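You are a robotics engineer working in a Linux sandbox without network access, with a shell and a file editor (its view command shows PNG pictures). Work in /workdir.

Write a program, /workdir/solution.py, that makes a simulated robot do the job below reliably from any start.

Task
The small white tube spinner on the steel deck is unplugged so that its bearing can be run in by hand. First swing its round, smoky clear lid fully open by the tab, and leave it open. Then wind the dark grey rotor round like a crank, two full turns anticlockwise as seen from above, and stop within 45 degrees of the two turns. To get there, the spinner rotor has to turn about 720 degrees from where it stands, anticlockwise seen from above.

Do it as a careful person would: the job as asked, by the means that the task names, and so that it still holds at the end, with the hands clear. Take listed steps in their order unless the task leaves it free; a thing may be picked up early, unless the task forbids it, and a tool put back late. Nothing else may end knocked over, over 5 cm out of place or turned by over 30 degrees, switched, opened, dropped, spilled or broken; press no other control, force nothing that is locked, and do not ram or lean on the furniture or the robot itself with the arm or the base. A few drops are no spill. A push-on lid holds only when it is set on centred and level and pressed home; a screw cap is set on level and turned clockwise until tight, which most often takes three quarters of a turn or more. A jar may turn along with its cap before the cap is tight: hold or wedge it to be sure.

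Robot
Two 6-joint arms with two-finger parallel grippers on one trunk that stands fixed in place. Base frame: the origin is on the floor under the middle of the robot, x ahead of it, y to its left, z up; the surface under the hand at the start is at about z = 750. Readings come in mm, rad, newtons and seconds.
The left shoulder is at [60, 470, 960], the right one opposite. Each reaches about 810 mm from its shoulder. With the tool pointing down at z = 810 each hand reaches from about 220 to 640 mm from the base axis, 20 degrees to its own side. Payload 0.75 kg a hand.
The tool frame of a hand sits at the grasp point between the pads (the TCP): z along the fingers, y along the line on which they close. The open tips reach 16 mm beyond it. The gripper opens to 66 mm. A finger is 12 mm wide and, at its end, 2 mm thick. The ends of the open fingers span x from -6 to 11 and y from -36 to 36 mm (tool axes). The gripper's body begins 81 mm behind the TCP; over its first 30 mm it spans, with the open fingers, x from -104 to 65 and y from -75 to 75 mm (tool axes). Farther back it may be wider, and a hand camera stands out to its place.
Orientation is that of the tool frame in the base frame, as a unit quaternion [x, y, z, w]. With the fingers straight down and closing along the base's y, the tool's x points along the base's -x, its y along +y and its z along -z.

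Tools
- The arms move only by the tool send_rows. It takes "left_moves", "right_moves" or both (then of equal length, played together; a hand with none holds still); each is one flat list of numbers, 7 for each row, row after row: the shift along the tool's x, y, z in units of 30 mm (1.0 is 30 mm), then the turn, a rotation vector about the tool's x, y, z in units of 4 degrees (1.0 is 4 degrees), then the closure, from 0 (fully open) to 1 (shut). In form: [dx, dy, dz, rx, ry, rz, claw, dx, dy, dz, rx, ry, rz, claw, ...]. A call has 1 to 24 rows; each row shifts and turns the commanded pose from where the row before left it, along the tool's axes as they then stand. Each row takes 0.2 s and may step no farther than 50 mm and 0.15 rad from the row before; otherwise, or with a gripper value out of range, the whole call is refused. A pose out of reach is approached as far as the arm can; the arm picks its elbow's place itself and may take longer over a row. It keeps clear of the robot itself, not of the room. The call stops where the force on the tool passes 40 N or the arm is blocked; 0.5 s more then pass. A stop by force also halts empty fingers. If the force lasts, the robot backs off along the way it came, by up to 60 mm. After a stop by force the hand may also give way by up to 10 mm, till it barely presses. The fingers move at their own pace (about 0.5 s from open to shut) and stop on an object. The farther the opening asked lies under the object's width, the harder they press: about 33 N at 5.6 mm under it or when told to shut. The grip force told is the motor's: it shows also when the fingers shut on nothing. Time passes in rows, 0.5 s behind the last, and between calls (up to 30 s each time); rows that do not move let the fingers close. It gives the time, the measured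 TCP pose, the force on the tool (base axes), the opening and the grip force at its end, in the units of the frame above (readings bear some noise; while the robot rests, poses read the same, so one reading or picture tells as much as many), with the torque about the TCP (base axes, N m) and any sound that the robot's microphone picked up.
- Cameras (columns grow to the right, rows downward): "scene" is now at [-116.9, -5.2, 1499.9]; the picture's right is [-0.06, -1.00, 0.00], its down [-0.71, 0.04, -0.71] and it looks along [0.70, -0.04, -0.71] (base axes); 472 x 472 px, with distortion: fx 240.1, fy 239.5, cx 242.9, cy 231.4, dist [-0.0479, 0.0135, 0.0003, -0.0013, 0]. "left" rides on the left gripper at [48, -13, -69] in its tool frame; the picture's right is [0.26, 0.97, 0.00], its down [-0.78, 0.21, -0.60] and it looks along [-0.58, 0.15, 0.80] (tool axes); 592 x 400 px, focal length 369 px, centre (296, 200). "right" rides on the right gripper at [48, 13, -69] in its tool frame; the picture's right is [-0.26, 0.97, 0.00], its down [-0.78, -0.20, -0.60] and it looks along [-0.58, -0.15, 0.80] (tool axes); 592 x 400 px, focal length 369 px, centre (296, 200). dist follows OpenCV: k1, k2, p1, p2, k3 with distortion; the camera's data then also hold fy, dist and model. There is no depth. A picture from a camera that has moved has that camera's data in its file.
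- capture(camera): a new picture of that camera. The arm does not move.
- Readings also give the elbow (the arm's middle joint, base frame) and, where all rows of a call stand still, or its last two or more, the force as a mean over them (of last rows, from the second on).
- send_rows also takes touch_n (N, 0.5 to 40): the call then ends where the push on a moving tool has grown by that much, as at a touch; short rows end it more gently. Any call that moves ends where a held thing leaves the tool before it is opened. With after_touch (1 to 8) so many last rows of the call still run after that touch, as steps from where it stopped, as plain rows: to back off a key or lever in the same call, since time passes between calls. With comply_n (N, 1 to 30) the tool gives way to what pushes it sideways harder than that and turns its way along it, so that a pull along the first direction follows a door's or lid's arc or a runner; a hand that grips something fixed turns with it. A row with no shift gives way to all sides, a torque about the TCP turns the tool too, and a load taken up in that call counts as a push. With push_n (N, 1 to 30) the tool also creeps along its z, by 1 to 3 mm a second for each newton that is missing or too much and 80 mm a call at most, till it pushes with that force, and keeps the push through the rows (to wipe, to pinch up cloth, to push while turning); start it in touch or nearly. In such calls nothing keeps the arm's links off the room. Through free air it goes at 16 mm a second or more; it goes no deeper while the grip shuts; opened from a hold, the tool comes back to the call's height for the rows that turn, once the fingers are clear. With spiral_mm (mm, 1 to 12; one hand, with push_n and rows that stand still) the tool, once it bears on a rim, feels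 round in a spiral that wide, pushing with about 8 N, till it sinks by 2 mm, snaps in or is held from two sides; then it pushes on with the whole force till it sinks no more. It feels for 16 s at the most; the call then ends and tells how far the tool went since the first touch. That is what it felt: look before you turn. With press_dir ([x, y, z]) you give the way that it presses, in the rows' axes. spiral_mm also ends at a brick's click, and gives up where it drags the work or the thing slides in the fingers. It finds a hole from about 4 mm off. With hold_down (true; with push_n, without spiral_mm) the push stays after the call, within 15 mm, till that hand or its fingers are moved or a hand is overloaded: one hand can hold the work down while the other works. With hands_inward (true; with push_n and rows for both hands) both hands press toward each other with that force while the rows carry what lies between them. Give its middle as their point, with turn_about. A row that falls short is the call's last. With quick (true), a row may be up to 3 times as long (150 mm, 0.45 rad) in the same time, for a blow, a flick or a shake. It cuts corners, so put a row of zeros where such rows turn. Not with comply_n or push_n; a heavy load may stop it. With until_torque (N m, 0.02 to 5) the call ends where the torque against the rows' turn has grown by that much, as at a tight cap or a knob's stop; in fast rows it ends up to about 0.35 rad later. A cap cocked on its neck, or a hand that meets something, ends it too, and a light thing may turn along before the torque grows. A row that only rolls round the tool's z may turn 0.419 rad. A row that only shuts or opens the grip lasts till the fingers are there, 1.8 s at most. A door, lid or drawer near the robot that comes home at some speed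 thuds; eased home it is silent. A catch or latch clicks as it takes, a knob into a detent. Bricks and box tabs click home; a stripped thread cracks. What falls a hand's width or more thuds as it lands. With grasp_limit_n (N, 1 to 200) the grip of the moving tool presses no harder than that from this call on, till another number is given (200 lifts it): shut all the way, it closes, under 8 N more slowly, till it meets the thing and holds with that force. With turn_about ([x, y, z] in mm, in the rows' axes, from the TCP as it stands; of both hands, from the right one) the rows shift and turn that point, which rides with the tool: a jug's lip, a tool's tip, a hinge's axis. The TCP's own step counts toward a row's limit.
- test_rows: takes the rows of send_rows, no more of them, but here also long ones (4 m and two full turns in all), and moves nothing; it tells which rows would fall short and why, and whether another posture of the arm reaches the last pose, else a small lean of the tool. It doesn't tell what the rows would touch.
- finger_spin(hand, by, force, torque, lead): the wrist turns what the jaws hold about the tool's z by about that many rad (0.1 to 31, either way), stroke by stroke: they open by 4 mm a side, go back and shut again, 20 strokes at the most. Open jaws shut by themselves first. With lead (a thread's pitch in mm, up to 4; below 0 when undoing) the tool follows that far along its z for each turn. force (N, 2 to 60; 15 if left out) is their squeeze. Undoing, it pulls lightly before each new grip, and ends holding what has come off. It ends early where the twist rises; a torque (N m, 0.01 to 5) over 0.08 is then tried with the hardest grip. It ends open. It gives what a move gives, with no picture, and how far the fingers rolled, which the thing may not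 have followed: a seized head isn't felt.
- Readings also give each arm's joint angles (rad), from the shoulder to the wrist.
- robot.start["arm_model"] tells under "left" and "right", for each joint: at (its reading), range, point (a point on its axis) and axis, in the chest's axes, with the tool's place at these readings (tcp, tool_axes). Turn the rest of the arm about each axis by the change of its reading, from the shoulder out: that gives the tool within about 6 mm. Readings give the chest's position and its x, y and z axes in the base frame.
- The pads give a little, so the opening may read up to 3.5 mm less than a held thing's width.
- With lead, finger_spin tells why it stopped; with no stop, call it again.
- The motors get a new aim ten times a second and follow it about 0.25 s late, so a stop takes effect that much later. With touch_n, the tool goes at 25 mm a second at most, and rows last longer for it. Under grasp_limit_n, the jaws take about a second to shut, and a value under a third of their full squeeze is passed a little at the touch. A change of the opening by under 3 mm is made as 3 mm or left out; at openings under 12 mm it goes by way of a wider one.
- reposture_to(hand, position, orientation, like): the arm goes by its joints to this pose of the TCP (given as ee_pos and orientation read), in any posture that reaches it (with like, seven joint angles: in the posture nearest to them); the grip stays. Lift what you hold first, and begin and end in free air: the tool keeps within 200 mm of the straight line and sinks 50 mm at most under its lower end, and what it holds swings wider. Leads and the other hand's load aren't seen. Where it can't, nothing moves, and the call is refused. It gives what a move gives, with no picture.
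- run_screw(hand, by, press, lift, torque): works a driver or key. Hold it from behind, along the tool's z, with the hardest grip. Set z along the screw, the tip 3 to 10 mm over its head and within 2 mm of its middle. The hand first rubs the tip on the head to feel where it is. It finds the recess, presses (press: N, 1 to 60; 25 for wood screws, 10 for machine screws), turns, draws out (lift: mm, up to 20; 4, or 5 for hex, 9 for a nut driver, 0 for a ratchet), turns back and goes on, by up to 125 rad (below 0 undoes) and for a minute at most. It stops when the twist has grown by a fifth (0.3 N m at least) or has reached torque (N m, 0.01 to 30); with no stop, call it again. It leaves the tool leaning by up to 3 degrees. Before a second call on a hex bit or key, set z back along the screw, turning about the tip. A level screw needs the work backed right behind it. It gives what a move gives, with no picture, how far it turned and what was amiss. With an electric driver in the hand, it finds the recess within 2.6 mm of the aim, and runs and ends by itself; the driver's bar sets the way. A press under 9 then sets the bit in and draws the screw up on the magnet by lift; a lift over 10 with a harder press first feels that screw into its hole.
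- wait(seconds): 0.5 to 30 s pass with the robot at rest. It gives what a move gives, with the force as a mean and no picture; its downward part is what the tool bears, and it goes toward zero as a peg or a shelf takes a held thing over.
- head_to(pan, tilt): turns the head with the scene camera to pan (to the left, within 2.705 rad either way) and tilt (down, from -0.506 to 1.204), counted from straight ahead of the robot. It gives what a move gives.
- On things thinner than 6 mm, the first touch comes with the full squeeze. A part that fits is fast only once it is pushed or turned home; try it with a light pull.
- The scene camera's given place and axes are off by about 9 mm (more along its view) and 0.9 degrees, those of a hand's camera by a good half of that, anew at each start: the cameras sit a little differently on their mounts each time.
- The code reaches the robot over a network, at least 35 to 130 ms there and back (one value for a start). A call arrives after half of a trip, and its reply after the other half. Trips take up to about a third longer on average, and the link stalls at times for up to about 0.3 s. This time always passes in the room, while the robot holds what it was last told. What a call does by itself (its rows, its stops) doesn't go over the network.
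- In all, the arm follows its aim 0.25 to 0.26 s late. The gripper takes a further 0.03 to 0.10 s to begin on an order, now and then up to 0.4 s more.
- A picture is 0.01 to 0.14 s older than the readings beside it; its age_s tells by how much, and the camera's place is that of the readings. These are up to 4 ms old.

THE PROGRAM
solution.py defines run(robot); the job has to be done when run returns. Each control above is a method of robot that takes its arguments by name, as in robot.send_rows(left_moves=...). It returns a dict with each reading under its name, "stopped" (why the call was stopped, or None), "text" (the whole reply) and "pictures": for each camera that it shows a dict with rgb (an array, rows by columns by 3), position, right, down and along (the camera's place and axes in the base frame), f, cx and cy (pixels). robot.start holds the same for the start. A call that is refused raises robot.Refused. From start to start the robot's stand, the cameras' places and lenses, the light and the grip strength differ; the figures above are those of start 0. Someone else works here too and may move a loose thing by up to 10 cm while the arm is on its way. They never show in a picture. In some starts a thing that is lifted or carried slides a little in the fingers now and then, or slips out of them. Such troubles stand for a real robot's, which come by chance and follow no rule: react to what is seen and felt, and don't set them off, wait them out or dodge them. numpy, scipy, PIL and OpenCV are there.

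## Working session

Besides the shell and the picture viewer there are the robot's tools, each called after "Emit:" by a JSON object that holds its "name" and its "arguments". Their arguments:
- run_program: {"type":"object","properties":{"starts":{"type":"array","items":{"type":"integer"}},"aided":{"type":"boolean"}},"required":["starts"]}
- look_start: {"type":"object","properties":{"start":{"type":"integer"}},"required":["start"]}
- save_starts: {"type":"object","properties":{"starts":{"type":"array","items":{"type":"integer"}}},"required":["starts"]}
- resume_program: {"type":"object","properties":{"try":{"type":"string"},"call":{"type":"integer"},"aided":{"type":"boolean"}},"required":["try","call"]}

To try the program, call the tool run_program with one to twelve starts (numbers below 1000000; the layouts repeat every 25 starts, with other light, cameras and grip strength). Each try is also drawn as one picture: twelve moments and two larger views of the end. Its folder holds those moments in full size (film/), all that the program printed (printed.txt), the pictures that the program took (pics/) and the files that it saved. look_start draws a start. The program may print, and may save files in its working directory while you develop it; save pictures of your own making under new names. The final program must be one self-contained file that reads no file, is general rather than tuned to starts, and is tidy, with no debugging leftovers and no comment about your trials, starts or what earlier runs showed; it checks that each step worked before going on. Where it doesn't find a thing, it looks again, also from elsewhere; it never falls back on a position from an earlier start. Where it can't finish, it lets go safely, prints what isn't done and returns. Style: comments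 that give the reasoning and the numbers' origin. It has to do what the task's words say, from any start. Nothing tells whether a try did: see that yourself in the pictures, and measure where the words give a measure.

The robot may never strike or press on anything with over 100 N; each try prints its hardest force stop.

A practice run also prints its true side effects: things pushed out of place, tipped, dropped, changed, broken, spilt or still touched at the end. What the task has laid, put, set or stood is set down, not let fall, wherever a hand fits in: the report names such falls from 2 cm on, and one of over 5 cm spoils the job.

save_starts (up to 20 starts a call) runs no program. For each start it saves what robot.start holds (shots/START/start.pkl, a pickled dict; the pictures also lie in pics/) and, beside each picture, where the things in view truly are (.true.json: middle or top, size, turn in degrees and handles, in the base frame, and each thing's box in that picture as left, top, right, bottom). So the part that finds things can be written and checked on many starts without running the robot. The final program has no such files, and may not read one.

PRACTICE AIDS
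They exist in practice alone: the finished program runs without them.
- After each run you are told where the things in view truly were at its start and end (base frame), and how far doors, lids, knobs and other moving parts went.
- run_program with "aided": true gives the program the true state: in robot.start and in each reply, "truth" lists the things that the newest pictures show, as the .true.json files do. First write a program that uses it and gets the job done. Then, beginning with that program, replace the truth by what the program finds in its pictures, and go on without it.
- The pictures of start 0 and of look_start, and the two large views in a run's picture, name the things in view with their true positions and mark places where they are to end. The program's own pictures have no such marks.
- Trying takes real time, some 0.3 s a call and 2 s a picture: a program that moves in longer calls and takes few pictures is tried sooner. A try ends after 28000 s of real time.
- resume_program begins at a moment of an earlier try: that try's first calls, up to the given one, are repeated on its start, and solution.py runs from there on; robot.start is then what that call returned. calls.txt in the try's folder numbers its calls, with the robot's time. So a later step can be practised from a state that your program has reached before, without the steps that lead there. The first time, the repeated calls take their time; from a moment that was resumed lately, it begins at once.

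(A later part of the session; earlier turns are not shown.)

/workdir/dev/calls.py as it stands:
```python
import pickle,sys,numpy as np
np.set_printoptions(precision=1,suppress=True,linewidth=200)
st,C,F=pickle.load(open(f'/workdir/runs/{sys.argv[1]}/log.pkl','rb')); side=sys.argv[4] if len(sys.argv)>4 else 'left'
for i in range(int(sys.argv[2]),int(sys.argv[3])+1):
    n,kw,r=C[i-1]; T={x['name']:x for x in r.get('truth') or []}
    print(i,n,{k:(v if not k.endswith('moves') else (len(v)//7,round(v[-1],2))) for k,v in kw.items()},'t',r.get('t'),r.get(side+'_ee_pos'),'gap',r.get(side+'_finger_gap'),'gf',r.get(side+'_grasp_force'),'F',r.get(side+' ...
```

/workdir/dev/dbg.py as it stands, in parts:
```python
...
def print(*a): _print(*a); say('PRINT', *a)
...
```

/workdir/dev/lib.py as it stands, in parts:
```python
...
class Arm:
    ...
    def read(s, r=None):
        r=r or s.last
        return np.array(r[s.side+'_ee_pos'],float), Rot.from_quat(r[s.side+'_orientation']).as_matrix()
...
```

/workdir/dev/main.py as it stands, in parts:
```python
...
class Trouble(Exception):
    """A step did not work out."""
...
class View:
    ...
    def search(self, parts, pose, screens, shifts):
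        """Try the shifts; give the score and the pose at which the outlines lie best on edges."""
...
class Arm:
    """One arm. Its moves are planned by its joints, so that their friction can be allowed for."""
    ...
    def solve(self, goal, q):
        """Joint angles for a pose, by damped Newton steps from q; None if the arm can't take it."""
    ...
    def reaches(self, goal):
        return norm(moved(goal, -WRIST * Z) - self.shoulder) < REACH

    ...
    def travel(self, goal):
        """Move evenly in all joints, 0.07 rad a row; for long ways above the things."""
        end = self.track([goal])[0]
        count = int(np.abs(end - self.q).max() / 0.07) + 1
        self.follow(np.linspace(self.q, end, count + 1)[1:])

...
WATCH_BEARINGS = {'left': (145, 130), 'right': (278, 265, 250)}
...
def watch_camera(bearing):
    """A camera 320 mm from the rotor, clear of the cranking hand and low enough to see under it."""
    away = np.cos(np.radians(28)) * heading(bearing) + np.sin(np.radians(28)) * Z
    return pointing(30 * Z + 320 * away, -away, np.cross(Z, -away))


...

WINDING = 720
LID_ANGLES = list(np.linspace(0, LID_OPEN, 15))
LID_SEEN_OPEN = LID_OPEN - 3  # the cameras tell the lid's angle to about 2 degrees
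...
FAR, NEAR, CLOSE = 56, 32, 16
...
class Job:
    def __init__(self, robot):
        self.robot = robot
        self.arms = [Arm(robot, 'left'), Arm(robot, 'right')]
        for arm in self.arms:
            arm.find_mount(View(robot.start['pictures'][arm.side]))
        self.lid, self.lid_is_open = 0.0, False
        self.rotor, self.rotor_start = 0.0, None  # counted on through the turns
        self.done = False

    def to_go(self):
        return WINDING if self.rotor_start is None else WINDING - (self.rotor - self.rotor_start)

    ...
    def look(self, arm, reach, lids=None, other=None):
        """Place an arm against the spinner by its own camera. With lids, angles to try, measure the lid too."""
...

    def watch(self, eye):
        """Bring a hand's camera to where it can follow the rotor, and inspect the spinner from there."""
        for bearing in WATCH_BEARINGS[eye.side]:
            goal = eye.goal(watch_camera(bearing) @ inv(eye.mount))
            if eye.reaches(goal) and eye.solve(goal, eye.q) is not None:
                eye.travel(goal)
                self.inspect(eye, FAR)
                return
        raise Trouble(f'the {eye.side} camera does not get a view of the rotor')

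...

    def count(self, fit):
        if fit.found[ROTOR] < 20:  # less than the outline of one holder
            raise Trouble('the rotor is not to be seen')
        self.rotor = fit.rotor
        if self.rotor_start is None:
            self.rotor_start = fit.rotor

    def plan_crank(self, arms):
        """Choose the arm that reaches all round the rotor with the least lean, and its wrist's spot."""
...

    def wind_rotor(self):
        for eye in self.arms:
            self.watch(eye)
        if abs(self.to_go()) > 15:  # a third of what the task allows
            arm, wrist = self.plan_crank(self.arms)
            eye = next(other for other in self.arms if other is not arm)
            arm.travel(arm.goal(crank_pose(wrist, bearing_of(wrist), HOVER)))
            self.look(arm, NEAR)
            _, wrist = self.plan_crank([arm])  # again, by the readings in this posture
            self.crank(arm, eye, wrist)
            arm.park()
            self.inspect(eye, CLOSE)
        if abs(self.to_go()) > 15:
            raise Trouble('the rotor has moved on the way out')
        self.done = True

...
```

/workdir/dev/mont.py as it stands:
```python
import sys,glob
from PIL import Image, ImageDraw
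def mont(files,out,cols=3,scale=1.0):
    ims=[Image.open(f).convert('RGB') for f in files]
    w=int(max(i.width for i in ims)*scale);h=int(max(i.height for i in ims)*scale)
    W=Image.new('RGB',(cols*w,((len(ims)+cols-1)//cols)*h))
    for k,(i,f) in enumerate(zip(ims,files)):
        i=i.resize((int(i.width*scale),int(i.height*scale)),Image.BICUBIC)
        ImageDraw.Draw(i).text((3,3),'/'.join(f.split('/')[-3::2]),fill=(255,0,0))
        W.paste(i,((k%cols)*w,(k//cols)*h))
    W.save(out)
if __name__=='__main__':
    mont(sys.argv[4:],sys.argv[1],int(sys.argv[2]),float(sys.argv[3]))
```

```bash
cd /workdir && for s in 4 6 9; do echo == $s; grep "fit s=\|PRINT" runs/010_start$s/log.txt | cut -c1-150 | awk '/PRINT/{n++} n<2' | grep -v "^$" | awk '{ if ($0 ~ /PRINT/) print; else print $1,$3,$(NF-17),$(NF-16),$(NF-15),$(NF-14),$(NF-12),$(NF-11),$(NF-10),$(NF-9),$(NF-8),$(NF-7),$(NF-5),$(NF-4),$(NF-2)}' | head -20; done
```

```text
== 4
#4 s=0.94 0] lid 0.6 rotor TRUE lid -0.0 rotor 0.0 at 100.0, 812.0] -90.0
#7 s=0.88 0] lid 0.3 rotor TRUE lid -0.0 rotor 0.0 at 100.0, 812.0] -90.0
#9 s=0.73 0] lid 0.1 rotor TRUE lid -0.0 rotor 0.0 at 100.0, 812.0] -90.0
#11 s=0.69 0] lid -0.3 rotor TRUE lid -0.0 rotor 0.0 at 100.0, 812.0] -90.0
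#25 s=0.81 40] lid 100.6 rotor TRUE lid 99.4 rotor 0.2 at 103.0, 812.0] -88.0
#27 s=0.76 19] lid 101.8 rotor TRUE lid 99.4 rotor 0.2 at 103.0, 812.0] -88.0
#35 s=0.74 22] lid 105.4 rotor TRUE lid 104.8 rotor 0.2 at 103.0, 812.0] -88.0
#41 s=0.96 78] lid 106.1 rotor TRUE lid 104.8 rotor 0.2 at 103.0, 812.0] -88.0
#43 s=0.75 103] lid 103.5 rotor TRUE lid 104.8 rotor 0.2 at 103.0, 812.0] -88.0
#46 s=0.83 113] lid 105.5 rotor TRUE lid 104.8 rotor 0.2 at 103.0, 812.0] -88.0
#48 s=0.90 94] lid 104.7 rotor TRUE lid 104.8 rotor 0.2 at 103.0, 812.0] -88.0
#52 s=0.90 166] lid 105.2 rotor TRUE lid 104.8 rotor 0.2 at 103.0, 812.0] -88.0
#57 s=0.89 136] lid 104.7 rotor TRUE lid 104.8 rotor 0.2 at 103.0, 812.0] -88.0
#60 s=0.93 132] lid 105.6 rotor TRUE lid 104.8 rotor 0.2 at 103.0, 812.0] -88.0
#66 s=0.89 62] lid 105.4 rotor TRUE lid 104.8 rotor 21.1 at 103.0, 812.0] -88.0
#69 s=0.95 50] lid 105.4 rotor TRUE lid 104.9 rotor 52.3 at 103.0, 812.0] -88.0
#72 s=0.92 60] lid 105.4 rotor TRUE lid 105.0 rotor 84.3 at 103.0, 812.0] -88.0
#75 s=0.91 50] lid 105.4 rotor TRUE lid 105.0 rotor 109.2 at 103.0, 812.0] -88.0
#78 s=0.91 41] lid 105.4 rotor TRUE lid 105.0 rotor 142.2 at 103.0, 812.0] -88.0
#81 s=0.90 76] lid 105.4 rotor TRUE lid 105.0 rotor 177.9 at 103.0, 812.0] -88.0
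== 6
#4 s=0.96 0] lid -0.3 rotor TRUE lid -0.0 rotor 0.0 at 0.0, 812.0] -90.0
#7 s=0.88 0] lid 0.3 rotor TRUE lid -0.0 rotor 0.0 at 0.0, 812.0] -90.0
#9 s=0.75 0] lid -0.1 rotor TRUE lid -0.0 rotor 0.0 at 0.0, 812.0] -90.0
#11 s=0.76 0] lid -0.1 rotor TRUE lid -0.0 rotor 0.0 at 0.0, 812.0] -90.0
#27 s=0.73 22] lid 102.9 rotor TRUE lid 99.9 rotor -0.0 at 0.0, 812.0] -90.0
#29 s=0.74 22] lid 102.3 rotor TRUE lid 99.9 rotor -0.0 at 0.0, 812.0] -90.0
#39 s=0.78 18] lid 107.2 rotor TRUE lid 104.2 rotor -0.0 at 0.0, 812.0] -90.0
#45 s=0.94 80] lid 103.3 rotor TRUE lid 104.2 rotor -0.0 at 0.0, 812.0] -90.0
#47 s=0.79 101] lid 104.0 rotor TRUE lid 104.2 rotor -0.0 at 0.0, 812.0] -90.0
#50 s=0.82 115] lid 100.4 rotor TRUE lid 104.2 rotor -0.0 at 0.0, 812.0] -90.0
PRINT Backing off: the lid stands at 100 degrees.
#57 s=0.94 80] lid 102.1 rotor TRUE lid 104.2 rotor -0.0 at 0.0, 812.0] -90.0
#60 s=0.92 113] lid 103.6 rotor TRUE lid 104.2 rotor -0.0 at 0.0, 812.0] -90.0
#62 s=0.78 44] lid 104.3 rotor TRUE lid 104.2 rotor -0.0 at 0.0, 812.0] -90.0
#64 s=0.74 23] lid 104.3 rotor TRUE lid 104.2 rotor -0.0 at 0.0, 812.0] -90.0
#72 s=0.79 20] lid 106.2 rotor TRUE lid 105.0 rotor -0.0 at 0.0, 812.0] -90.0
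#78 s=0.94 80] lid 104.0 rotor TRUE lid 105.0 rotor -0.0 at 0.0, 812.0] -90.0
#80 s=0.78 102] lid 104.7 rotor TRUE lid 105.0 rotor -0.0 at 0.0, 812.0] -90.0
#83 s=0.80 115] lid 105.5 rotor TRUE lid 105.0 rotor -0.0 at 0.0, 812.0] -90.0
#86 s=0.89 98] lid 104.9 rotor TRUE lid 105.0 rotor -0.0 at 0.0, 812.0] -90.0
== 9
#4 s=0.94 0] lid -0.1 rotor TRUE lid -0.0 rotor 0.0 at 100.0, 812.0] -90.0
#7 s=0.88 0] lid 0.3 rotor TRUE lid -0.0 rotor 0.0 at 100.0, 812.0] -90.0
#9 s=0.71 0] lid 0.0 rotor TRUE lid -0.0 rotor 0.0 at 100.0, 812.0] -90.0
#11 s=0.75 0] lid -0.2 rotor TRUE lid -0.0 rotor 0.0 at 100.0, 812.0] -90.0
#25 s=0.79 25] lid 100.0 rotor TRUE lid 98.8 rotor -0.0 at 100.0, 812.0] -90.0
#27 s=0.75 22] lid 100.0 rotor TRUE lid 98.8 rotor -0.0 at 100.0, 812.0] -90.0
#35 s=0.72 27] lid 107.0 rotor TRUE lid 104.7 rotor -0.0 at 100.0, 812.0] -90.0
#41 s=0.97 79] lid 105.0 rotor TRUE lid 104.7 rotor -0.0 at 100.0, 812.0] -90.0
#43 s=0.78 102] lid 104.4 rotor TRUE lid 104.7 rotor -0.0 at 100.0, 812.0] -90.0
#46 s=0.86 115] lid 105.2 rotor TRUE lid 104.7 rotor -0.0 at 100.0, 812.0] -90.0
#48 s=0.91 90] lid 104.4 rotor TRUE lid 104.7 rotor -0.0 at 100.0, 812.0] -90.0
#52 s=0.94 171] lid 105.2 rotor TRUE lid 104.7 rotor -0.0 at 100.0, 812.0] -90.0
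#57 s=0.92 123] lid 104.7 rotor TRUE lid 104.7 rotor -0.0 at 100.0, 812.0] -90.0
#60 s=0.95 137] lid 105.3 rotor TRUE lid 104.7 rotor -0.0 at 100.0, 812.0] -90.0
#66 s=0.90 62] lid 105.1 rotor TRUE lid 104.7 rotor 22.0 at 100.0, 812.0] -90.0
#69 s=0.90 53] lid 105.1 rotor TRUE lid 104.8 rotor 54.4 at 100.0, 812.0] -90.0
#72 s=0.89 60] lid 105.1 rotor TRUE lid 104.9 rotor 86.4 at 100.0, 812.0] -90.0
#75 s=0.90 63] lid 105.2 rotor TRUE lid 105.0 rotor 113.4 at 100.0, 812.0] -90.0
#78 s=0.91 47] lid 105.2 rotor TRUE lid 105.0 rotor 142.9 at 100.0, 812.0] -90.0
#81 s=0.90 83] lid 105.1 rotor TRUE lid 105.0 rotor 178.1 at 100.0, 812.0] -90.0
```

```bash
cd /workdir && python3 dev/calls.py 010_start4 25 46 | cut -c1-220; echo;  python3 dev/calls.py 010_start9 23 46 | cut -c1-220
```

```text
25 capture {'camera': 'left'} t None None gap None gf None F None T None lid 99.4 None []
26 send_rows {'left_moves': (3, 0.0)} t 54.2 [381.0, 253.8, 954.1] gap 65.6 gf 0.0 F [-6.8, 8.2, 5.4] T [0.0, -0.21, 0.2] lid 99.4 None []
27 capture {'camera': 'left'} t None None gap None gf None F None T None lid 99.4 None []
28 send_rows {'left_moves': (1, 0.55)} t 57.5 [381.7, 253.2, 953.7] gap 32.6 gf 0.0 F [-4.9, 6.6, 3.4] T [-0.03, -0.15, 0.1] lid 99.4 None []
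29 send_rows {'left_moves': (6, 0.55)} t 59.3 [427.7, 251.8, 951.0] gap 29.6 gf 0.1 F [-7.5, 7.0, 5.3] T [-0.01, -0.27, 0.23] lid 99.4 None []
30 send_rows {'left_moves': (1, 1.0), 'grasp_limit_n': 8} t 61.5 [428.8, 250.9, 950.2] gap 6.5 gf 26.9 F [-5.9, 6.2, 3.6] T [-0.07, -0.09, -0.12] lid 98.6 None []
31 send_rows {'left_moves': (3, 1.0)} t 62.7 [428.1, 264.6, 941.4] gap 6.5 gf 26.6 F [2.5, -2.5, 7.5] T [-0.18, 0.52, -0.21] lid 104.7 None []
32 send_rows {'left_moves': (1, 0.55)} t 63.7 [427.9, 264.9, 939.0] gap 29.6 gf 0.1 F [0.9, -2.2, 5.8] T [-0.01, 0.34, -0.05] lid 104.8 None []
33 send_rows {'left_moves': (9, 0.55)} t 66.0 [329.8, 258.8, 949.7] gap 29.6 gf 0.0 F [5.8, -9.3, -9.9] T [-0.07, 0.32, -0.23] lid 104.8 None []
34 send_rows {'left_moves': (1, 0.0)} t 67.0 [329.1, 259.1, 950.5] gap 65.6 gf 0.1 F [2.2, -5.7, -7.0] T [-0.11, 0.34, -0.08] lid 104.8 None []
35 capture {'camera': 'left'} t None None gap None gf None F None T None lid 104.8 None []
36 send_rows {'left_moves': (3, 0.0)} t 69.0 [328.2, 259.4, 1002.9] gap 65.6 gf 0.0 F [-0.4, 2.2, -10.0] T [0.05, -0.35, 0.11] lid 104.8 None []
37 send_rows {'left_moves': (24, 0.0)} t 74.4 [282.3, 269.8, 1058.8] gap 65.6 gf 0.1 F [-0.1, -0.8, -8.4] T [-0.23, -0.31, -0.07] lid 104.8 None []
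38 send_rows {'left_moves': (1, 0.0)} t 75.2 [279.4, 261.6, 1069.1] gap 65.6 gf 0.1 F [0.0, -1.5, -7.4] T [-0.17, -0.29, -0.01] lid 104.8 None []
39 send_rows {'right_moves': (1, 0.0)} t 76.0 [279.4, 261.5, 1069.5] gap 65.6 gf 0.0 F [0.5, -2.1, -7.7] T [-0.15, -0.24, 0.0] lid 104.8 None []
40 head_to {'pan': 0, 'tilt': 0.87} t 77.0 [279.4, 261.4, 1069.7] gap 65.6 gf 0.0 F [0.5, -2.2, -6.9] T [-0.1, -0.23, -0.04] lid 104.8 None []
41 capture {'camera': 'scene'} t None None gap None gf None F None T None lid 104.8 None []
42 send_rows {'left_moves': (13, 0.0)} t 82.5 [281.5, 210.2, 949.8] gap 65.6 gf 0.0 F [8.0, -10.5, 0.0] T [0.27, 0.22, 0.07] lid 104.8 None []
43 capture {'camera': 'left'} t None None gap None gf None F None T None lid 104.8 None []
44 send_rows {'right_moves': (24, 0.0)} t 89.1 [280.4, 209.8, 949.7] gap 65.6 gf 0.1 F [4.1, -8.6, -1.6] T [0.31, 0.14, 0.04] lid 104.8 None []
45 send_rows {'right_moves': (9, 0.0)} t 91.5 [280.3, 210.0, 949.7] gap 65.6 gf 0.1 F [4.6, -7.2, -0.7] T [0.25, 0.08, 0.07] lid 104.8 None []
46 capture {'camera': 'right'} t None None gap None gf None F None T None lid 104.8 None []

23 send_rows {'left_moves': (9, 0.55)} t 53.5 [341.6, 237.1, 966.5] gap 29.7 gf 0.1 F [6.7, -10.1, -11.0] T [-0.01, 0.21, -0.23] lid 98.8 None []
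24 send_rows {'left_moves': (1, 0.0)} t 54.6 [340.5, 238.3, 967.7] gap 65.7 gf 0.0 F [2.8, -5.0, -5.5] T [0.04, 0.44, -0.14] lid 98.8 None []
25 capture {'camera': 'left'} t None None gap None gf None F None T None lid 98.8 None []
26 send_rows {'left_moves': (3, 0.0)} t 56.7 [387.4, 229.1, 956.1] gap 65.7 gf 0.2 F [-7.2, 8.1, 4.5] T [0.03, -0.38, 0.31] lid 98.8 None []
27 capture {'camera': 'left'} t None None gap None gf None F None T None lid 98.8 None []
28 send_rows {'left_moves': (1, 0.55)} t 60.2 [389.1, 228.4, 955.1] gap 29.7 gf 0.1 F [-3.2, 6.0, 3.8] T [0.03, -0.03, -0.03] lid 98.8 None []
29 send_rows {'left_moves': (6, 0.55)} t 62.0 [433.1, 229.1, 951.9] gap 29.7 gf 0.1 F [-8.4, 9.6, 4.4] T [-0.08, -0.38, 0.28] lid 98.8 None []
30 send_rows {'left_moves': (1, 1.0), 'grasp_limit_n': 8} t 64.4 [434.1, 228.7, 952.0] gap 6.6 gf 22.9 F [-6.8, 7.2, 6.1] T [0.05, -0.1, -0.07] lid 98.0 None []
31 send_rows {'left_moves': (3, 1.0)} t 65.7 [433.8, 243.5, 941.8] gap 6.6 gf 23.5 F [3.4, -3.7, 7.2] T [0.1, 0.73, -0.12] lid 104.6 None []
32 send_rows {'left_moves': (1, 0.55)} t 66.8 [433.8, 243.7, 941.7] gap 29.7 gf 0.1 F [2.0, -3.9, 7.1] T [0.02, 0.45, -0.04] lid 104.7 None []
33 send_rows {'left_moves': (9, 0.55)} t 69.2 [336.9, 251.0, 950.6] gap 29.7 gf 0.1 F [5.9, -10.4, -10.9] T [0.01, 0.4, -0.23] lid 104.7 None []
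34 send_rows {'left_moves': (1, 0.0)} t 70.2 [335.6, 251.2, 950.8] gap 65.7 gf 0.1 F [6.1, -10.2, -10.3] T [0.05, 0.41, -0.19] lid 104.7 None []
35 capture {'camera': 'left'} t None None gap None gf None F None T None lid 104.7 None []
36 send_rows {'left_moves': (3, 0.0)} t 72.6 [333.5, 250.8, 1001.7] gap 65.7 gf 0.0 F [-0.5, -0.1, -11.5] T [-0.02, -0.45, 0.11] lid 104.7 None []
37 send_rows {'left_moves': (24, 0.0)} t 78.1 [290.5, 285.9, 1042.4] gap 65.7 gf 0.0 F [1.4, -1.2, -9.5] T [-0.29, -0.37, -0.14] lid 104.7 None []
38 send_rows {'left_moves': (3, 0.0)} t 79.3 [279.1, 259.1, 1070.4] gap 65.7 gf 0.0 F [0.5, -1.0, -9.5] T [-0.22, -0.39, -0.05] lid 104.7 None []
39 send_rows {'right_moves': (1, 0.0)} t 80.2 [278.8, 258.8, 1071.4] gap 65.7 gf 0.0 F [1.0, -1.5, -8.5] T [-0.24, -0.4, -0.04] lid 104.7 None []
40 head_to {'pan': 0, 'tilt': 0.87} t 81.3 [278.9, 258.7, 1071.8] gap 65.7 gf 0.1 F [1.6, -2.2, -8.2] T [-0.25, -0.41, 0.0] lid 104.7 None []
41 capture {'camera': 'scene'} t None None gap None gf None F None T None lid 104.7 None []
42 send_rows {'left_moves': (13, 0.0)} t 86.9 [281.4, 220.7, 955.8] gap 65.7 gf 0.0 F [10.1, -11.5, 1.1] T [0.23, 0.33, 0.12] lid 104.7 None []
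43 capture {'camera': 'left'} t None None gap None gf None F None T None lid 104.7 None []
44 send_rows {'right_moves': (24, 0.0)} t 93.7 [280.6, 221.5, 955.3] gap 65.7 gf 0.0 F [6.1, -7.7, -1.5] T [0.26, 0.27, 0.12] lid 104.7 None []
45 send_rows {'right_moves': (9, 0.0)} t 96.1 [280.5, 221.6, 955.4] gap 65.7 gf 0.2 F [5.5, -6.5, -0.8] T [0.16, 0.17, 0.11] lid 104.7 None []
46 capture {'camera': 'right'} t None None gap None gf None F None T None lid 104.7 None []
```

```bash
cd /workdir && for s in 4 9; do grep -B4 "PRINT Back" runs/010_start$s/log.txt | grep "fit s" | cut -c1-150; done; a=$(grep -B4 "PRINT Back" runs/010_start4/log.txt | grep "fit s" | tail -1 | cut -d' ' -f1 | tr -d '#'); b=$(grep -B4 "PRINT Back" runs/010_start9/log.txt | grep "fit s" | tail -1| cut -d' ' -f1 | tr -d '#'); python3 dev/mont.py z.png 3 1 runs/010_start6/fit_050.jpg runs/010_start4/fit_$a.jpg runs/010_start9/fit_$b.jpg runs/010_start6/fit_047.jpg runs/010_start4/fit_043.jpg runs/010_start9/fit_043.jpg runs/010_start6/fit_086.jpg runs/010_start4/fit_048.jpg runs/010_start4/fit_078.jpg
```

```text
#141 fit s=0.76 [113  60  98] [137 104 115] lid 98.9 rotor 724.2 TRUE lid 105.0 rotor 724.0 at [446.0, 103.0, 812.0] yaw -88.0 tilt 0
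#141 fit s=0.79 [119  66 101] [143 102 116] lid 100.8 rotor 721.0 TRUE lid 105.0 rotor 720.9 at [450.0, 100.0, 812.0] yaw -90.0 tilt 0
```

View /workdir/z.png

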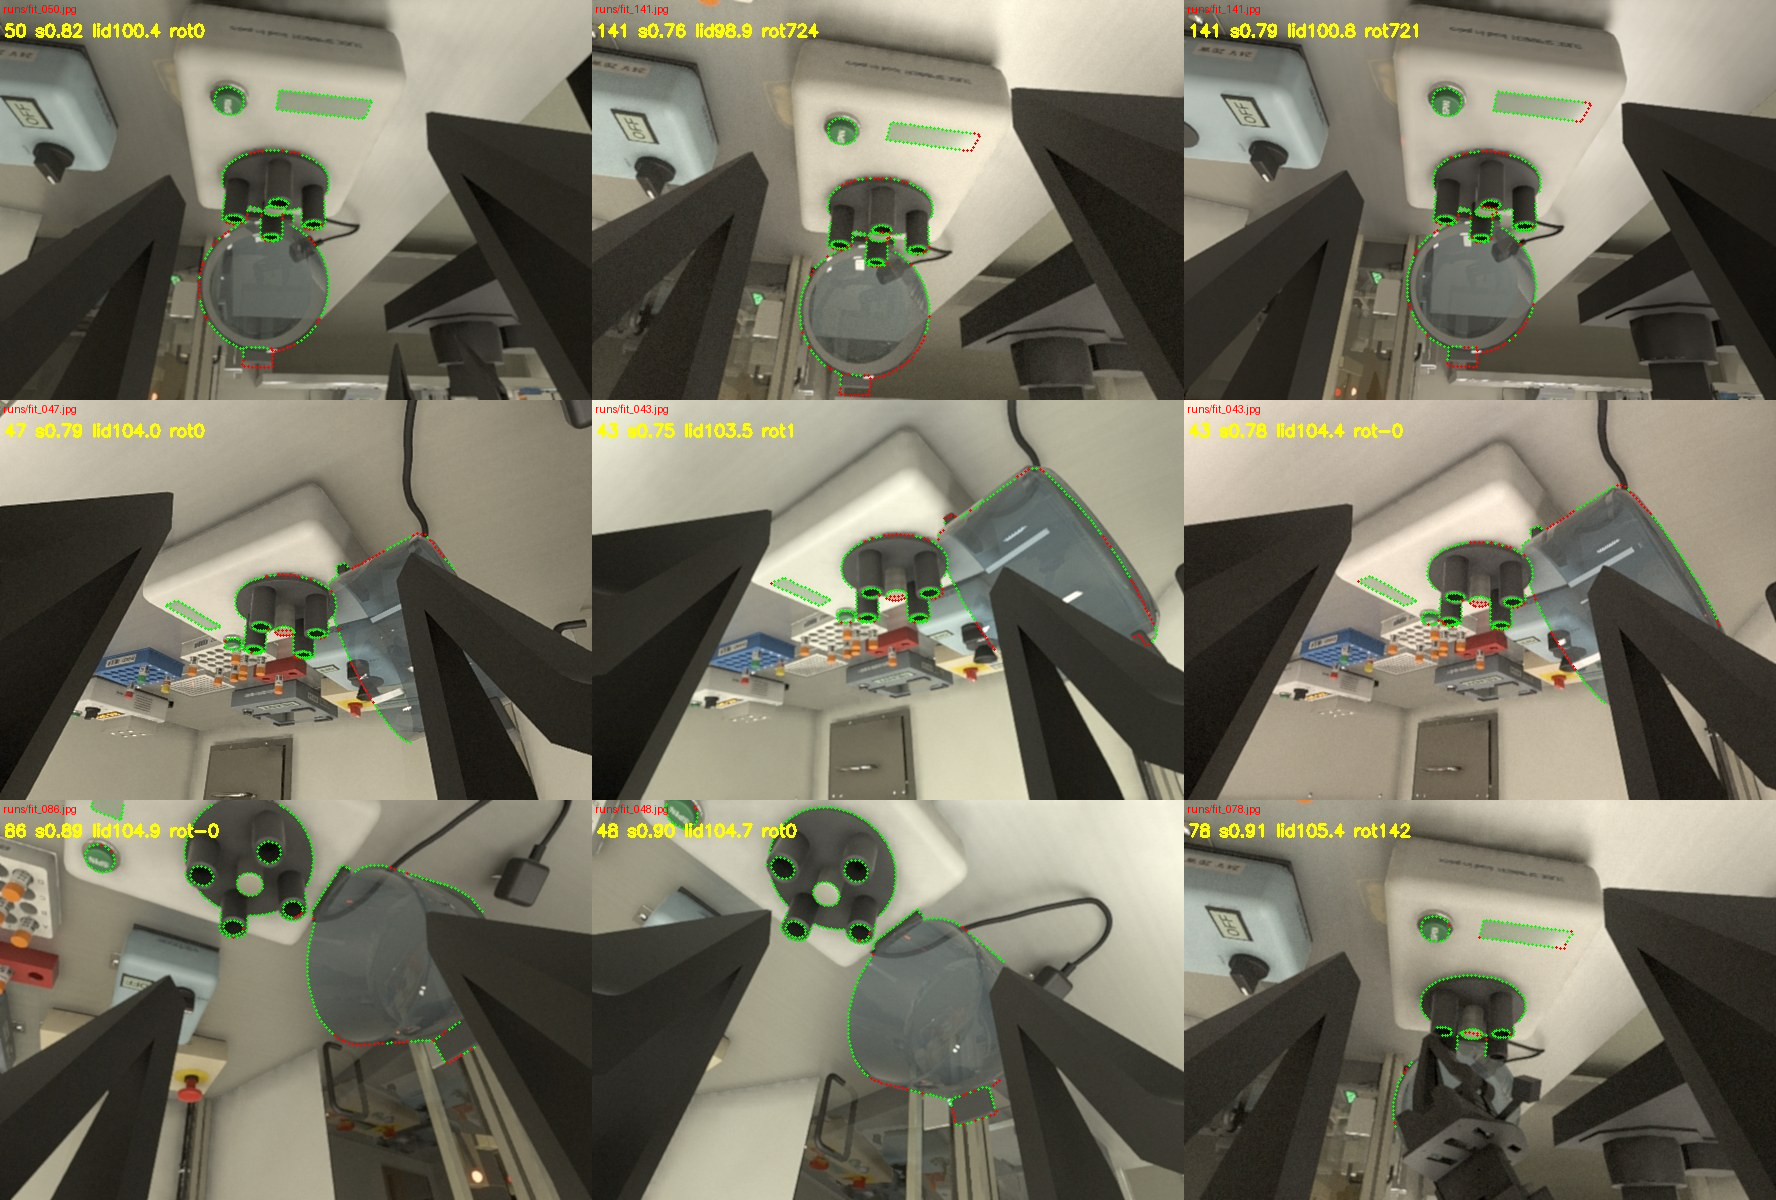

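```bash
cd /workdir/dev && python3 - <<'EOF'
s=open('main.py').read()
a=s.index("    def watch(self, eye):"); b=s.index("    def count(self, fit):")
s=s[:a]+'''    def watch(self, eye, lids=None):
        """Bring a hand's camera to where it can follow the rotor, and look."""
        for bearing in WATCH_BEARINGS[eye.side]:
            goal = eye.goal(watch_camera(bearing) @ inv(eye.mount))
            if eye.reaches(goal) and eye.solve(goal, eye.q) is not None:
                eye.travel(goal)
                return self.look(eye, FAR, lids)
        raise Trouble(f'the {eye.side} camera does not get a view of the rotor')

    def inspect(self):
        """Check lid and rotor with the left camera: it has the lid side on, the right one only face on."""
        fit = self.watch(self.left, [self.lid])
        if self.lid < LID_SEEN_OPEN:
            self.lid_is_open = False
            raise Trouble(f'the lid stands at {self.lid:.0f} degrees')
        self.count(fit)

'''+s[b:]
def rep(a,b,n=1):
    global s
    assert s.count(a)==n,(a,s.count(a))
    s=s.replace(a,b)
rep("""        for eye in self.arms:
            self.watch(eye)
        if abs(self.to_go()) > 15:  # a third of what the task allows
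            arm, wrist = self.plan_crank(self.arms)
            eye = next(other for other in self.arms if other is not arm)
""","""        self.inspect()
        if abs(self.to_go()) > WOUND_WITHIN:
            self.count(self.watch(self.right))
            arm, wrist = self.plan_crank(self.arms)
            eye = self.right if arm is self.left else self.left
""")
rep("""            self.inspect(eye, CLOSE)
        if abs(self.to_go()) > 15:""","""            self.inspect()
        if abs(self.to_go()) > WOUND_WITHIN:""")
rep("""WINDING = 720
""","""WINDING, WOUND_WITHIN = 720, 15  # a third of what the task allows
""")
rep("""        self.arms = [Arm(robot, 'left'), Arm(robot, 'right')]
""","""        self.arms = self.left, self.right = Arm(robot, 'left'), Arm(robot, 'right')
""")
rep("""    def count(self, fit):
""","""    def count(self, fit):
        \"\"\"Take over the rotor's angle from a fit that has seen enough of it.\"\"\"
""")
rep("""    def wind_rotor(self):
""","""    def wind_rotor(self):
        \"\"\"Crank what is left of the two turns, and check the result with the fingers out of the rotor.\"\"\"
""")
open('main.py','w').write(s)
EOF
cat main.py dbg.py > ../solution.py; cd ..; python3 - <<'EOF'
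import re,glob,numpy as np
for run in sorted(glob.glob('runs/010*')):
    L=open(run+'/log.txt').read().split('\n'); out=[]; low=[]; rot=[]; nf=[]
    for a,b in zip(L,L[1:]):
        m=re.match(r'#(\d+) fit s=(\S+) \[\s*(\d+)\s+(\d+)\s+(\d+)\].* lid (\S+) rotor (\S+) TRUE lid (\S+) rotor (\S+)',a)
        if m and 'look' in b:
            tcp=np.array(re.search(r'tcp \[(.*?)\]',b)[1].split(),float)
            low.append(float(m[2]))
            if np.linalg.norm(tcp-(-164,115,130))<45 and 'left' in b and tcp[0]<-135: out.append(round(float(m[6])-float(m[8]),1))
            if float(m[9])>3: rot.append(float(m[7])-float(m[9])); nf.append(int(m[5]))
    T=[float(x) for x in re.findall(r' T (\S+) gap 0.0','\n'.join(L))]
    print(run,'left lid err',out[:3],out[-1:],'min support',min(low),'rotor err',round(min(rot),1),round(max(rot),1),'min found',min(nf),'Tmax',max(T))
EOF
grep "err" runs/010_start13/log.txt | sed -n 30,75p | cut -c1-170
```

```text
runs/010_start13 left lid err [-0.4] [-0.4] min support 0.7 rotor err -0.6 0.7 min found 51 Tmax 0.47
runs/010_start14 left lid err [-0.5] [-0.5] min support 0.74 rotor err -0.6 0.4 min found 41 Tmax 0.43
runs/010_start3 left lid err [-1.2, 0.0, 0.1] [-0.2] min support 0.67 rotor err -1.0 1.1 min found 45 Tmax 0.44
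runs/010_start4 left lid err [-1.3, -1.3] [-1.3] min support 0.66 rotor err -0.9 0.9 min found 7 Tmax 0.46
runs/010_start6 left lid err [-0.2, -0.3, 0.0] [-0.3] min support 0.73 rotor err -1.1 0.6 min found 43 Tmax 0.5
runs/010_start9 left lid err [-0.3, -0.3] [-0.3] min support 0.67 rotor err -1.1 0.7 min found 17 Tmax 0.52
#53 t=109 l err [-1.7  0.2 -7.8] dq [ 2  7 10  3 -9  0] way [1 1 1 0 0 1] lead [ 2  0  6 -5 -7  4] F [-1.4, 3.2, 0.4] T 0.19 gap 65.7 0.0
#55 t=112 l err [-2.2  1.  -1.1] dq [ 1 -2  6  4  4 -1] way [0 1 1 0 1 0] lead [-1  2  4 -6  0  0] F [-8.9, 13.6, -2.1] T 0.39 gap 65.7 0.1
#56 t=115 l err [-0.3 -0.5  3.9] dq [ 1 -6 -2  4  3 -4] way [0 1 0 1 1 0] lead [-1  5 -3 -1 -1  1] F [-13.5, 20.7, -2.9] T 0.37 gap 65.7 0.1
#57 t=117 l err [-0.  -0.1  2.1] dq [ 1  0 -6 -1  8  2] way [0 1 0 1 1 0] lead [-2  5  0  0 -3  1] F [-14.9, 19.8, -1.6] T 0.43 gap 65.7 0.0
#58 t=120 l err [-0.6  1.6 -5.1] dq [ 0  5  8 -5 -1  5] way [0 0 0 1 1 1] lead [ -2 -18  -4   1  -2   3] F [0.7, 0.4, -4.9] T 0.19 gap 65.7 0.0
#60 t=122 l err [ 0.3  0.  -8.3] dq [-1 16 -3  0 -1  6] way [0 0 0 1 0 1] lead [ -2 -28  -2   1  -7   1] F [9.0, -14.1, -3.2] T 0.38 gap 65.7 0.2
#61 t=125 l err [ 0.4  1.8 -2.6] dq [-1  6 -2 -5  9 -1] way [0 0 1 0 0 1] lead [ -1 -31   4  -5  -9   2] F [6.6, -10.0, -2.6] T 0.42 gap 65.7 0.0
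#64 t=132 l err [0.3 0.5 3.4] dq [-1 -7  3 -4  1 -5] way [0 1 0 0 0 0] lead [-1 10 -4 -4 -9  2] F [-14.8, 19.1, 0.3] T 0.38 gap 0.0 0.0
#65 t=134 l err [-0.9 -0.1  0.7] dq [ 3 -7  9 -1 -5  5] way [0 1 0 1 0 0] lead [-1 10 -4  1 -9  2] F [-13.0, 15.6, 2.2] T 0.41 gap 0.0 0.0
#66 t=135 l err [-0.  -0.6  0.8] dq [ 1 -1 -1  1 -2 -4] way [0 1 0 0 0 1] lead [-1 10 -4 -4 -9  2] F [-0.3, -1.7, 4.0] T 0.40 gap 0.0 0.0
#67 t=137 l err [-0.9 -0.1 -1. ] dq [ 1 -1  3  5 -3 -2] way [0 1 1 0 0 1] lead [-1 10  4 -4 -9  2] F [1.6, -3.5, 4.3] T 0.41 gap 0.0 0.2
#69 t=139 l err [-0.9  1.5 -1.8] dq [-2 -3 10  2 -2 -2] way [0 1 1 0 0 1] lead [-1 10  4 -4 -9  2] F [-5.5, 5.9, 3.1] T 0.41 gap 0.0 0.1
#70 t=140 l err [0.2 0.5 0.3] dq [-2 -3  4  2 -3 -3] way [0 1 1 0 0 1] lead [-1 10  4 -4 -9  2] F [-0.7, 0.1, 4.5] T 0.36 gap 0.0 0.1
#72 t=142 l err [ 0.5 -0.6  0.2] dq [-2 -1 -1  4 -2 -8] way [0 1 1 0 0 1] lead [-1 10  4 -4 -9  2] F [1.1, -2.9, 5.7] T 0.39 gap 0.0 0.0
#73 t=143 l err [-0.2  0.7 -2.6] dq [-2 -2 10  3 -9  1] way [1 1 1 0 0 1] lead [ 2 10  4 -4 -9  2] F [5.4, -7.0, 4.9] T 0.37 gap 0.0 0.0
#75 t=145 l err [-0.3  1.1 -0.6] dq [-1 -4  7  3 -2  1] way [1 1 1 0 1 1] lead [ 2 10  4 -4 -2  2] F [-0.2, 0.2, 3.7] T 0.18 gap 0.0 0.1
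#76 t=146 l err [ 0.1 -1.9  1.4] dq [ -1  -7   4   6 -12   0] way [1 1 0 0 1 1] lead [ 2 10 -4 -4 -2  2] F [-1.0, 3.2, 2.6] T 0.41 gap 0.0 0.1
#78 t=148 l err [-0.1 -0.5  0.3] dq [-1 -3  3  4 -5 -1] way [1 1 0 0 1 0] lead [ 2 10 -4 -4 -2  2] F [-11.2, 15.0, 1.1] T 0.42 gap 0.0 0.0
#79 t=149 l err [-0.3  0.3 -0.7] dq [ 1  1 -1  3  1  6] way [1 1 0 0 1 0] lead [ 2 10 -4 -4 -2  2] F [-12.6, 17.9, 0.7] T 0.47 gap 0.0 0.1
#81 t=151 l err [-0.3  0.5 -1.2] dq [ 0  0  3  0 -2  7] way [1 1 0 0 1 0] lead [ 2 10 -4 -4 -2  2] F [-11.3, 15.0, 1.8] T 0.44 gap 0.0 0.0
#82 t=152 l err [-1.4 -0.5 -2.3] dq [ 1  0  7  2 -6  5] way [1 1 0 1 1 0] lead [ 2 10 -4  1 -2  2] F [-4.5, 6.8, 1.8] T 0.39 gap 0.0 0.1
#84 t=154 l err [ 0.6 -1.8 -0.9] dq [ 2  3 -1 -3 -6  4] way [1 1 0 1 1 0] lead [ 2 10 -4  1 -2  2] F [-5.8, 10.0, 1.4] T 0.34 gap 0.0 0.1
#85 t=155 l err [-0.6 -1.5 -2.3] dq [ 2  3 -1  0 -5  7] way [1 0 0 1 1 0] lead [  2 -31  -4   1  -2   2] F [-2.1, 2.5, -7.7] T 0.40 gap 0.0 0.0
#87 t=157 l err [-0.5 -0.7 -2.2] dq [ 1  2  4  2 -5  5] way [0 0 0 1 1 0] lead [ -1 -31  -4   1  -2   2] F [6.9, -9.6, -6.6] T 0.36 gap 0.0 0.1
#88 t=158 l err [-0.9  0.6 -2.2] dq [ 1  0  8 -2 -3  8] way [0 0 0 1 1 0] lead [ -1 -31  -4   1  -2   2] F [-0.5, 1.8, -7.2] T 0.41 gap 0.0 0.1
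#90 t=160 l err [ 0.3  0.6 -1.5] dq [ 0 -2  8 -2 -6  3] way [0 0 0 1 1 0] lead [ -1 -31  -4   1  -2   2] F [11.4, -15.1, -4.4] T 0.12 gap 0.0 0.1
#91 t=161 l err [1.1 0.5 1.6] dq [-2 -1 -5 -1  5 -1] way [0 0 0 1 1 0] lead [ -1 -31  -4   1  -2   2] F [2.3, -3.8, -6.1] T 0.17 gap 0.0 0.1
#93 t=163 l err [ 1.4  0.7 -0.2] dq [-2  0 -2 -3  2  2] way [0 0 1 1 0 0] lead [ -1 -31   4   1  -9   2] F [11.3, -15.7, -2.2] T 0.36 gap 0.0 0.0
#94 t=164 l err [ 0.8  1.6 -2.3] dq [-1  1  5 -4 -4  0] way [0 0 1 1 0 0] lead [ -1 -31   4   1  -9   2] F [10.4, -13.5, -3.6] T 0.34 gap 0.0 0.1
#96 t=166 l err [ 0.3 -0.4 -1.7] dq [-1  2  1  3 -6 -3] way [0 0 0 1 0 0] lead [ -1 -31  -4   1  -9   2] F [3.6, -3.9, -5.1] T 0.33 gap 0.0 0.0
#97 t=167 l err [-0.2  0.6 -1.1] dq [-1  2  0  2  2 -2] way [0 0 0 1 0 1] lead [ -1 -31  -4   1  -9   2] F [-1.0, -0.6, -5.7] T 0.32 gap 0.0 0.1
#99 t=169 l err [-0.1  0.1  0.1] dq [-1  0 -4  3  4 -6] way [0 0 0 1 0 1] lead [ -1 -31  -4   1  -9   2] F [1.4, -2.1, -5.5] T 0.34 gap 0.0 0.0
#100 t=170 l err [-0.2  1.9 -2.2] dq [-1  0  7 -1  0  0] way [0 0 1 0 0 1] lead [ -1 -31   4  -4  -9   2] F [11.0, -14.2, -3.8] T 0.41 gap 0.0 0.1
#102 t=172 l err [-0.   1.   0.3] dq [-1 -4  7  1 -4 -4] way [0 0 0 0 0 1] lead [ -1 -31  -4  -4  -9   2] F [14.4, -18.9, -3.4] T 0.38 gap 0.0 0.0
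#103 t=174 l err [ 0.3  1.1 -2.5] dq [ -1  -3  14   0 -14   1] way [0 1 1 0 0 1] lead [-1 10  4 -4 -9  2] F [3.6, -4.7, 5.7] T 0.38 gap 0.0 0.1
#105 t=176 l err [-0.3  0.2 -1.6] dq [ -2   2  -2   7   3 -10] way [0 1 1 0 0 1] lead [-1 10  4 -4 -9  2] F [-3.5, 4.1, 3.7] T 0.39 gap 0.0 0.0
#106 t=177 l err [ 1.4  0.4 -1.7] dq [-2  5 -3 -2 -3 -5] way [0 1 1 0 0 1] lead [-1 10  4 -4 -9  2] F [4.3, -5.1, 4.7] T 0.42 gap 0.0 0.0
#108 t=178 l err [ 1.8 -0.5  0.6] dq [-2  2 -6  1 -1 -2] way [0 0 1 0 0 1] lead [ -1 -31   4  -4  -9   2] F [15.8, -22.7, -2.3] T 0.38 gap 0.0 0.0
#109 t=180 l err [ 0.4 -0.  -0.2] dq [-2 -4  6  3 -9 -6] way [1 0 1 0 0 1] lead [  2 -31   4  -4  -9   2] F [19.4, -23.6, -2.3] T 0.36 gap 0.0 0.1
#111 t=182 l err [ 1.1 -0.  -0. ] dq [-3  0 -1  1 -4 -4] way [1 1 1 0 1 1] lead [ 2 10  4 -4 -2  2] F [4.3, -3.2, 5.0] T 0.13 gap 0.0 0.1
#112 t=183 l err [ 1.1 -0.2 -0.5] dq [-1  2 -4  2 -2 -2] way [1 1 1 0 1 1] lead [ 2 10  4 -4 -2  2] F [2.3, -1.1, 4.0] T 0.34 gap 0.0 0.0
#114 t=185 l err [-0.6  2.4 -4.3] dq [-1  2  7  2  0 -1] way [1 1 1 0 1 0] lead [ 2 10  4 -4 -2  2] F [-14.1, 19.6, 0.6] T 0.38 gap 0.0 0.1
#115 t=186 l err [ 0.1  0.6 -2.7] dq [-1  2  3  4 -3  6] way [1 1 0 0 1 0] lead [ 2 10 -4 -4 -2  2] F [-15.1, 21.1, 0.8] T 0.37 gap 0.0 0.1
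#117 t=188 l err [ 0.8 -0.3 -2.3] dq [-2  1  3  1 -9  7] way [1 1 0 0 1 0] lead [ 2 10 -4 -4 -2  2] F [-1.8, 3.2, 2.7] T 0.36 gap 0.0 0.0
#118 t=189 l err [ 0.1 -0.2 -2.4] dq [-2  2  3  4 -6 -2] way [1 1 0 1 1 0] lead [ 2 10 -4  1 -2  2] F [-16.7, 21.0, 1.0] T 0.39 gap 0.0 0.1
#120 t=191 l err [ 0.5 -0.4 -1.6] dq [ 1  3  0  1 -4  6] way [1 0 0 1 1 0] lead [  2 -31  -4   1  -2   2] F [1.3, 0.2, -7.5] T 0.37 gap 0.0 0.1
```

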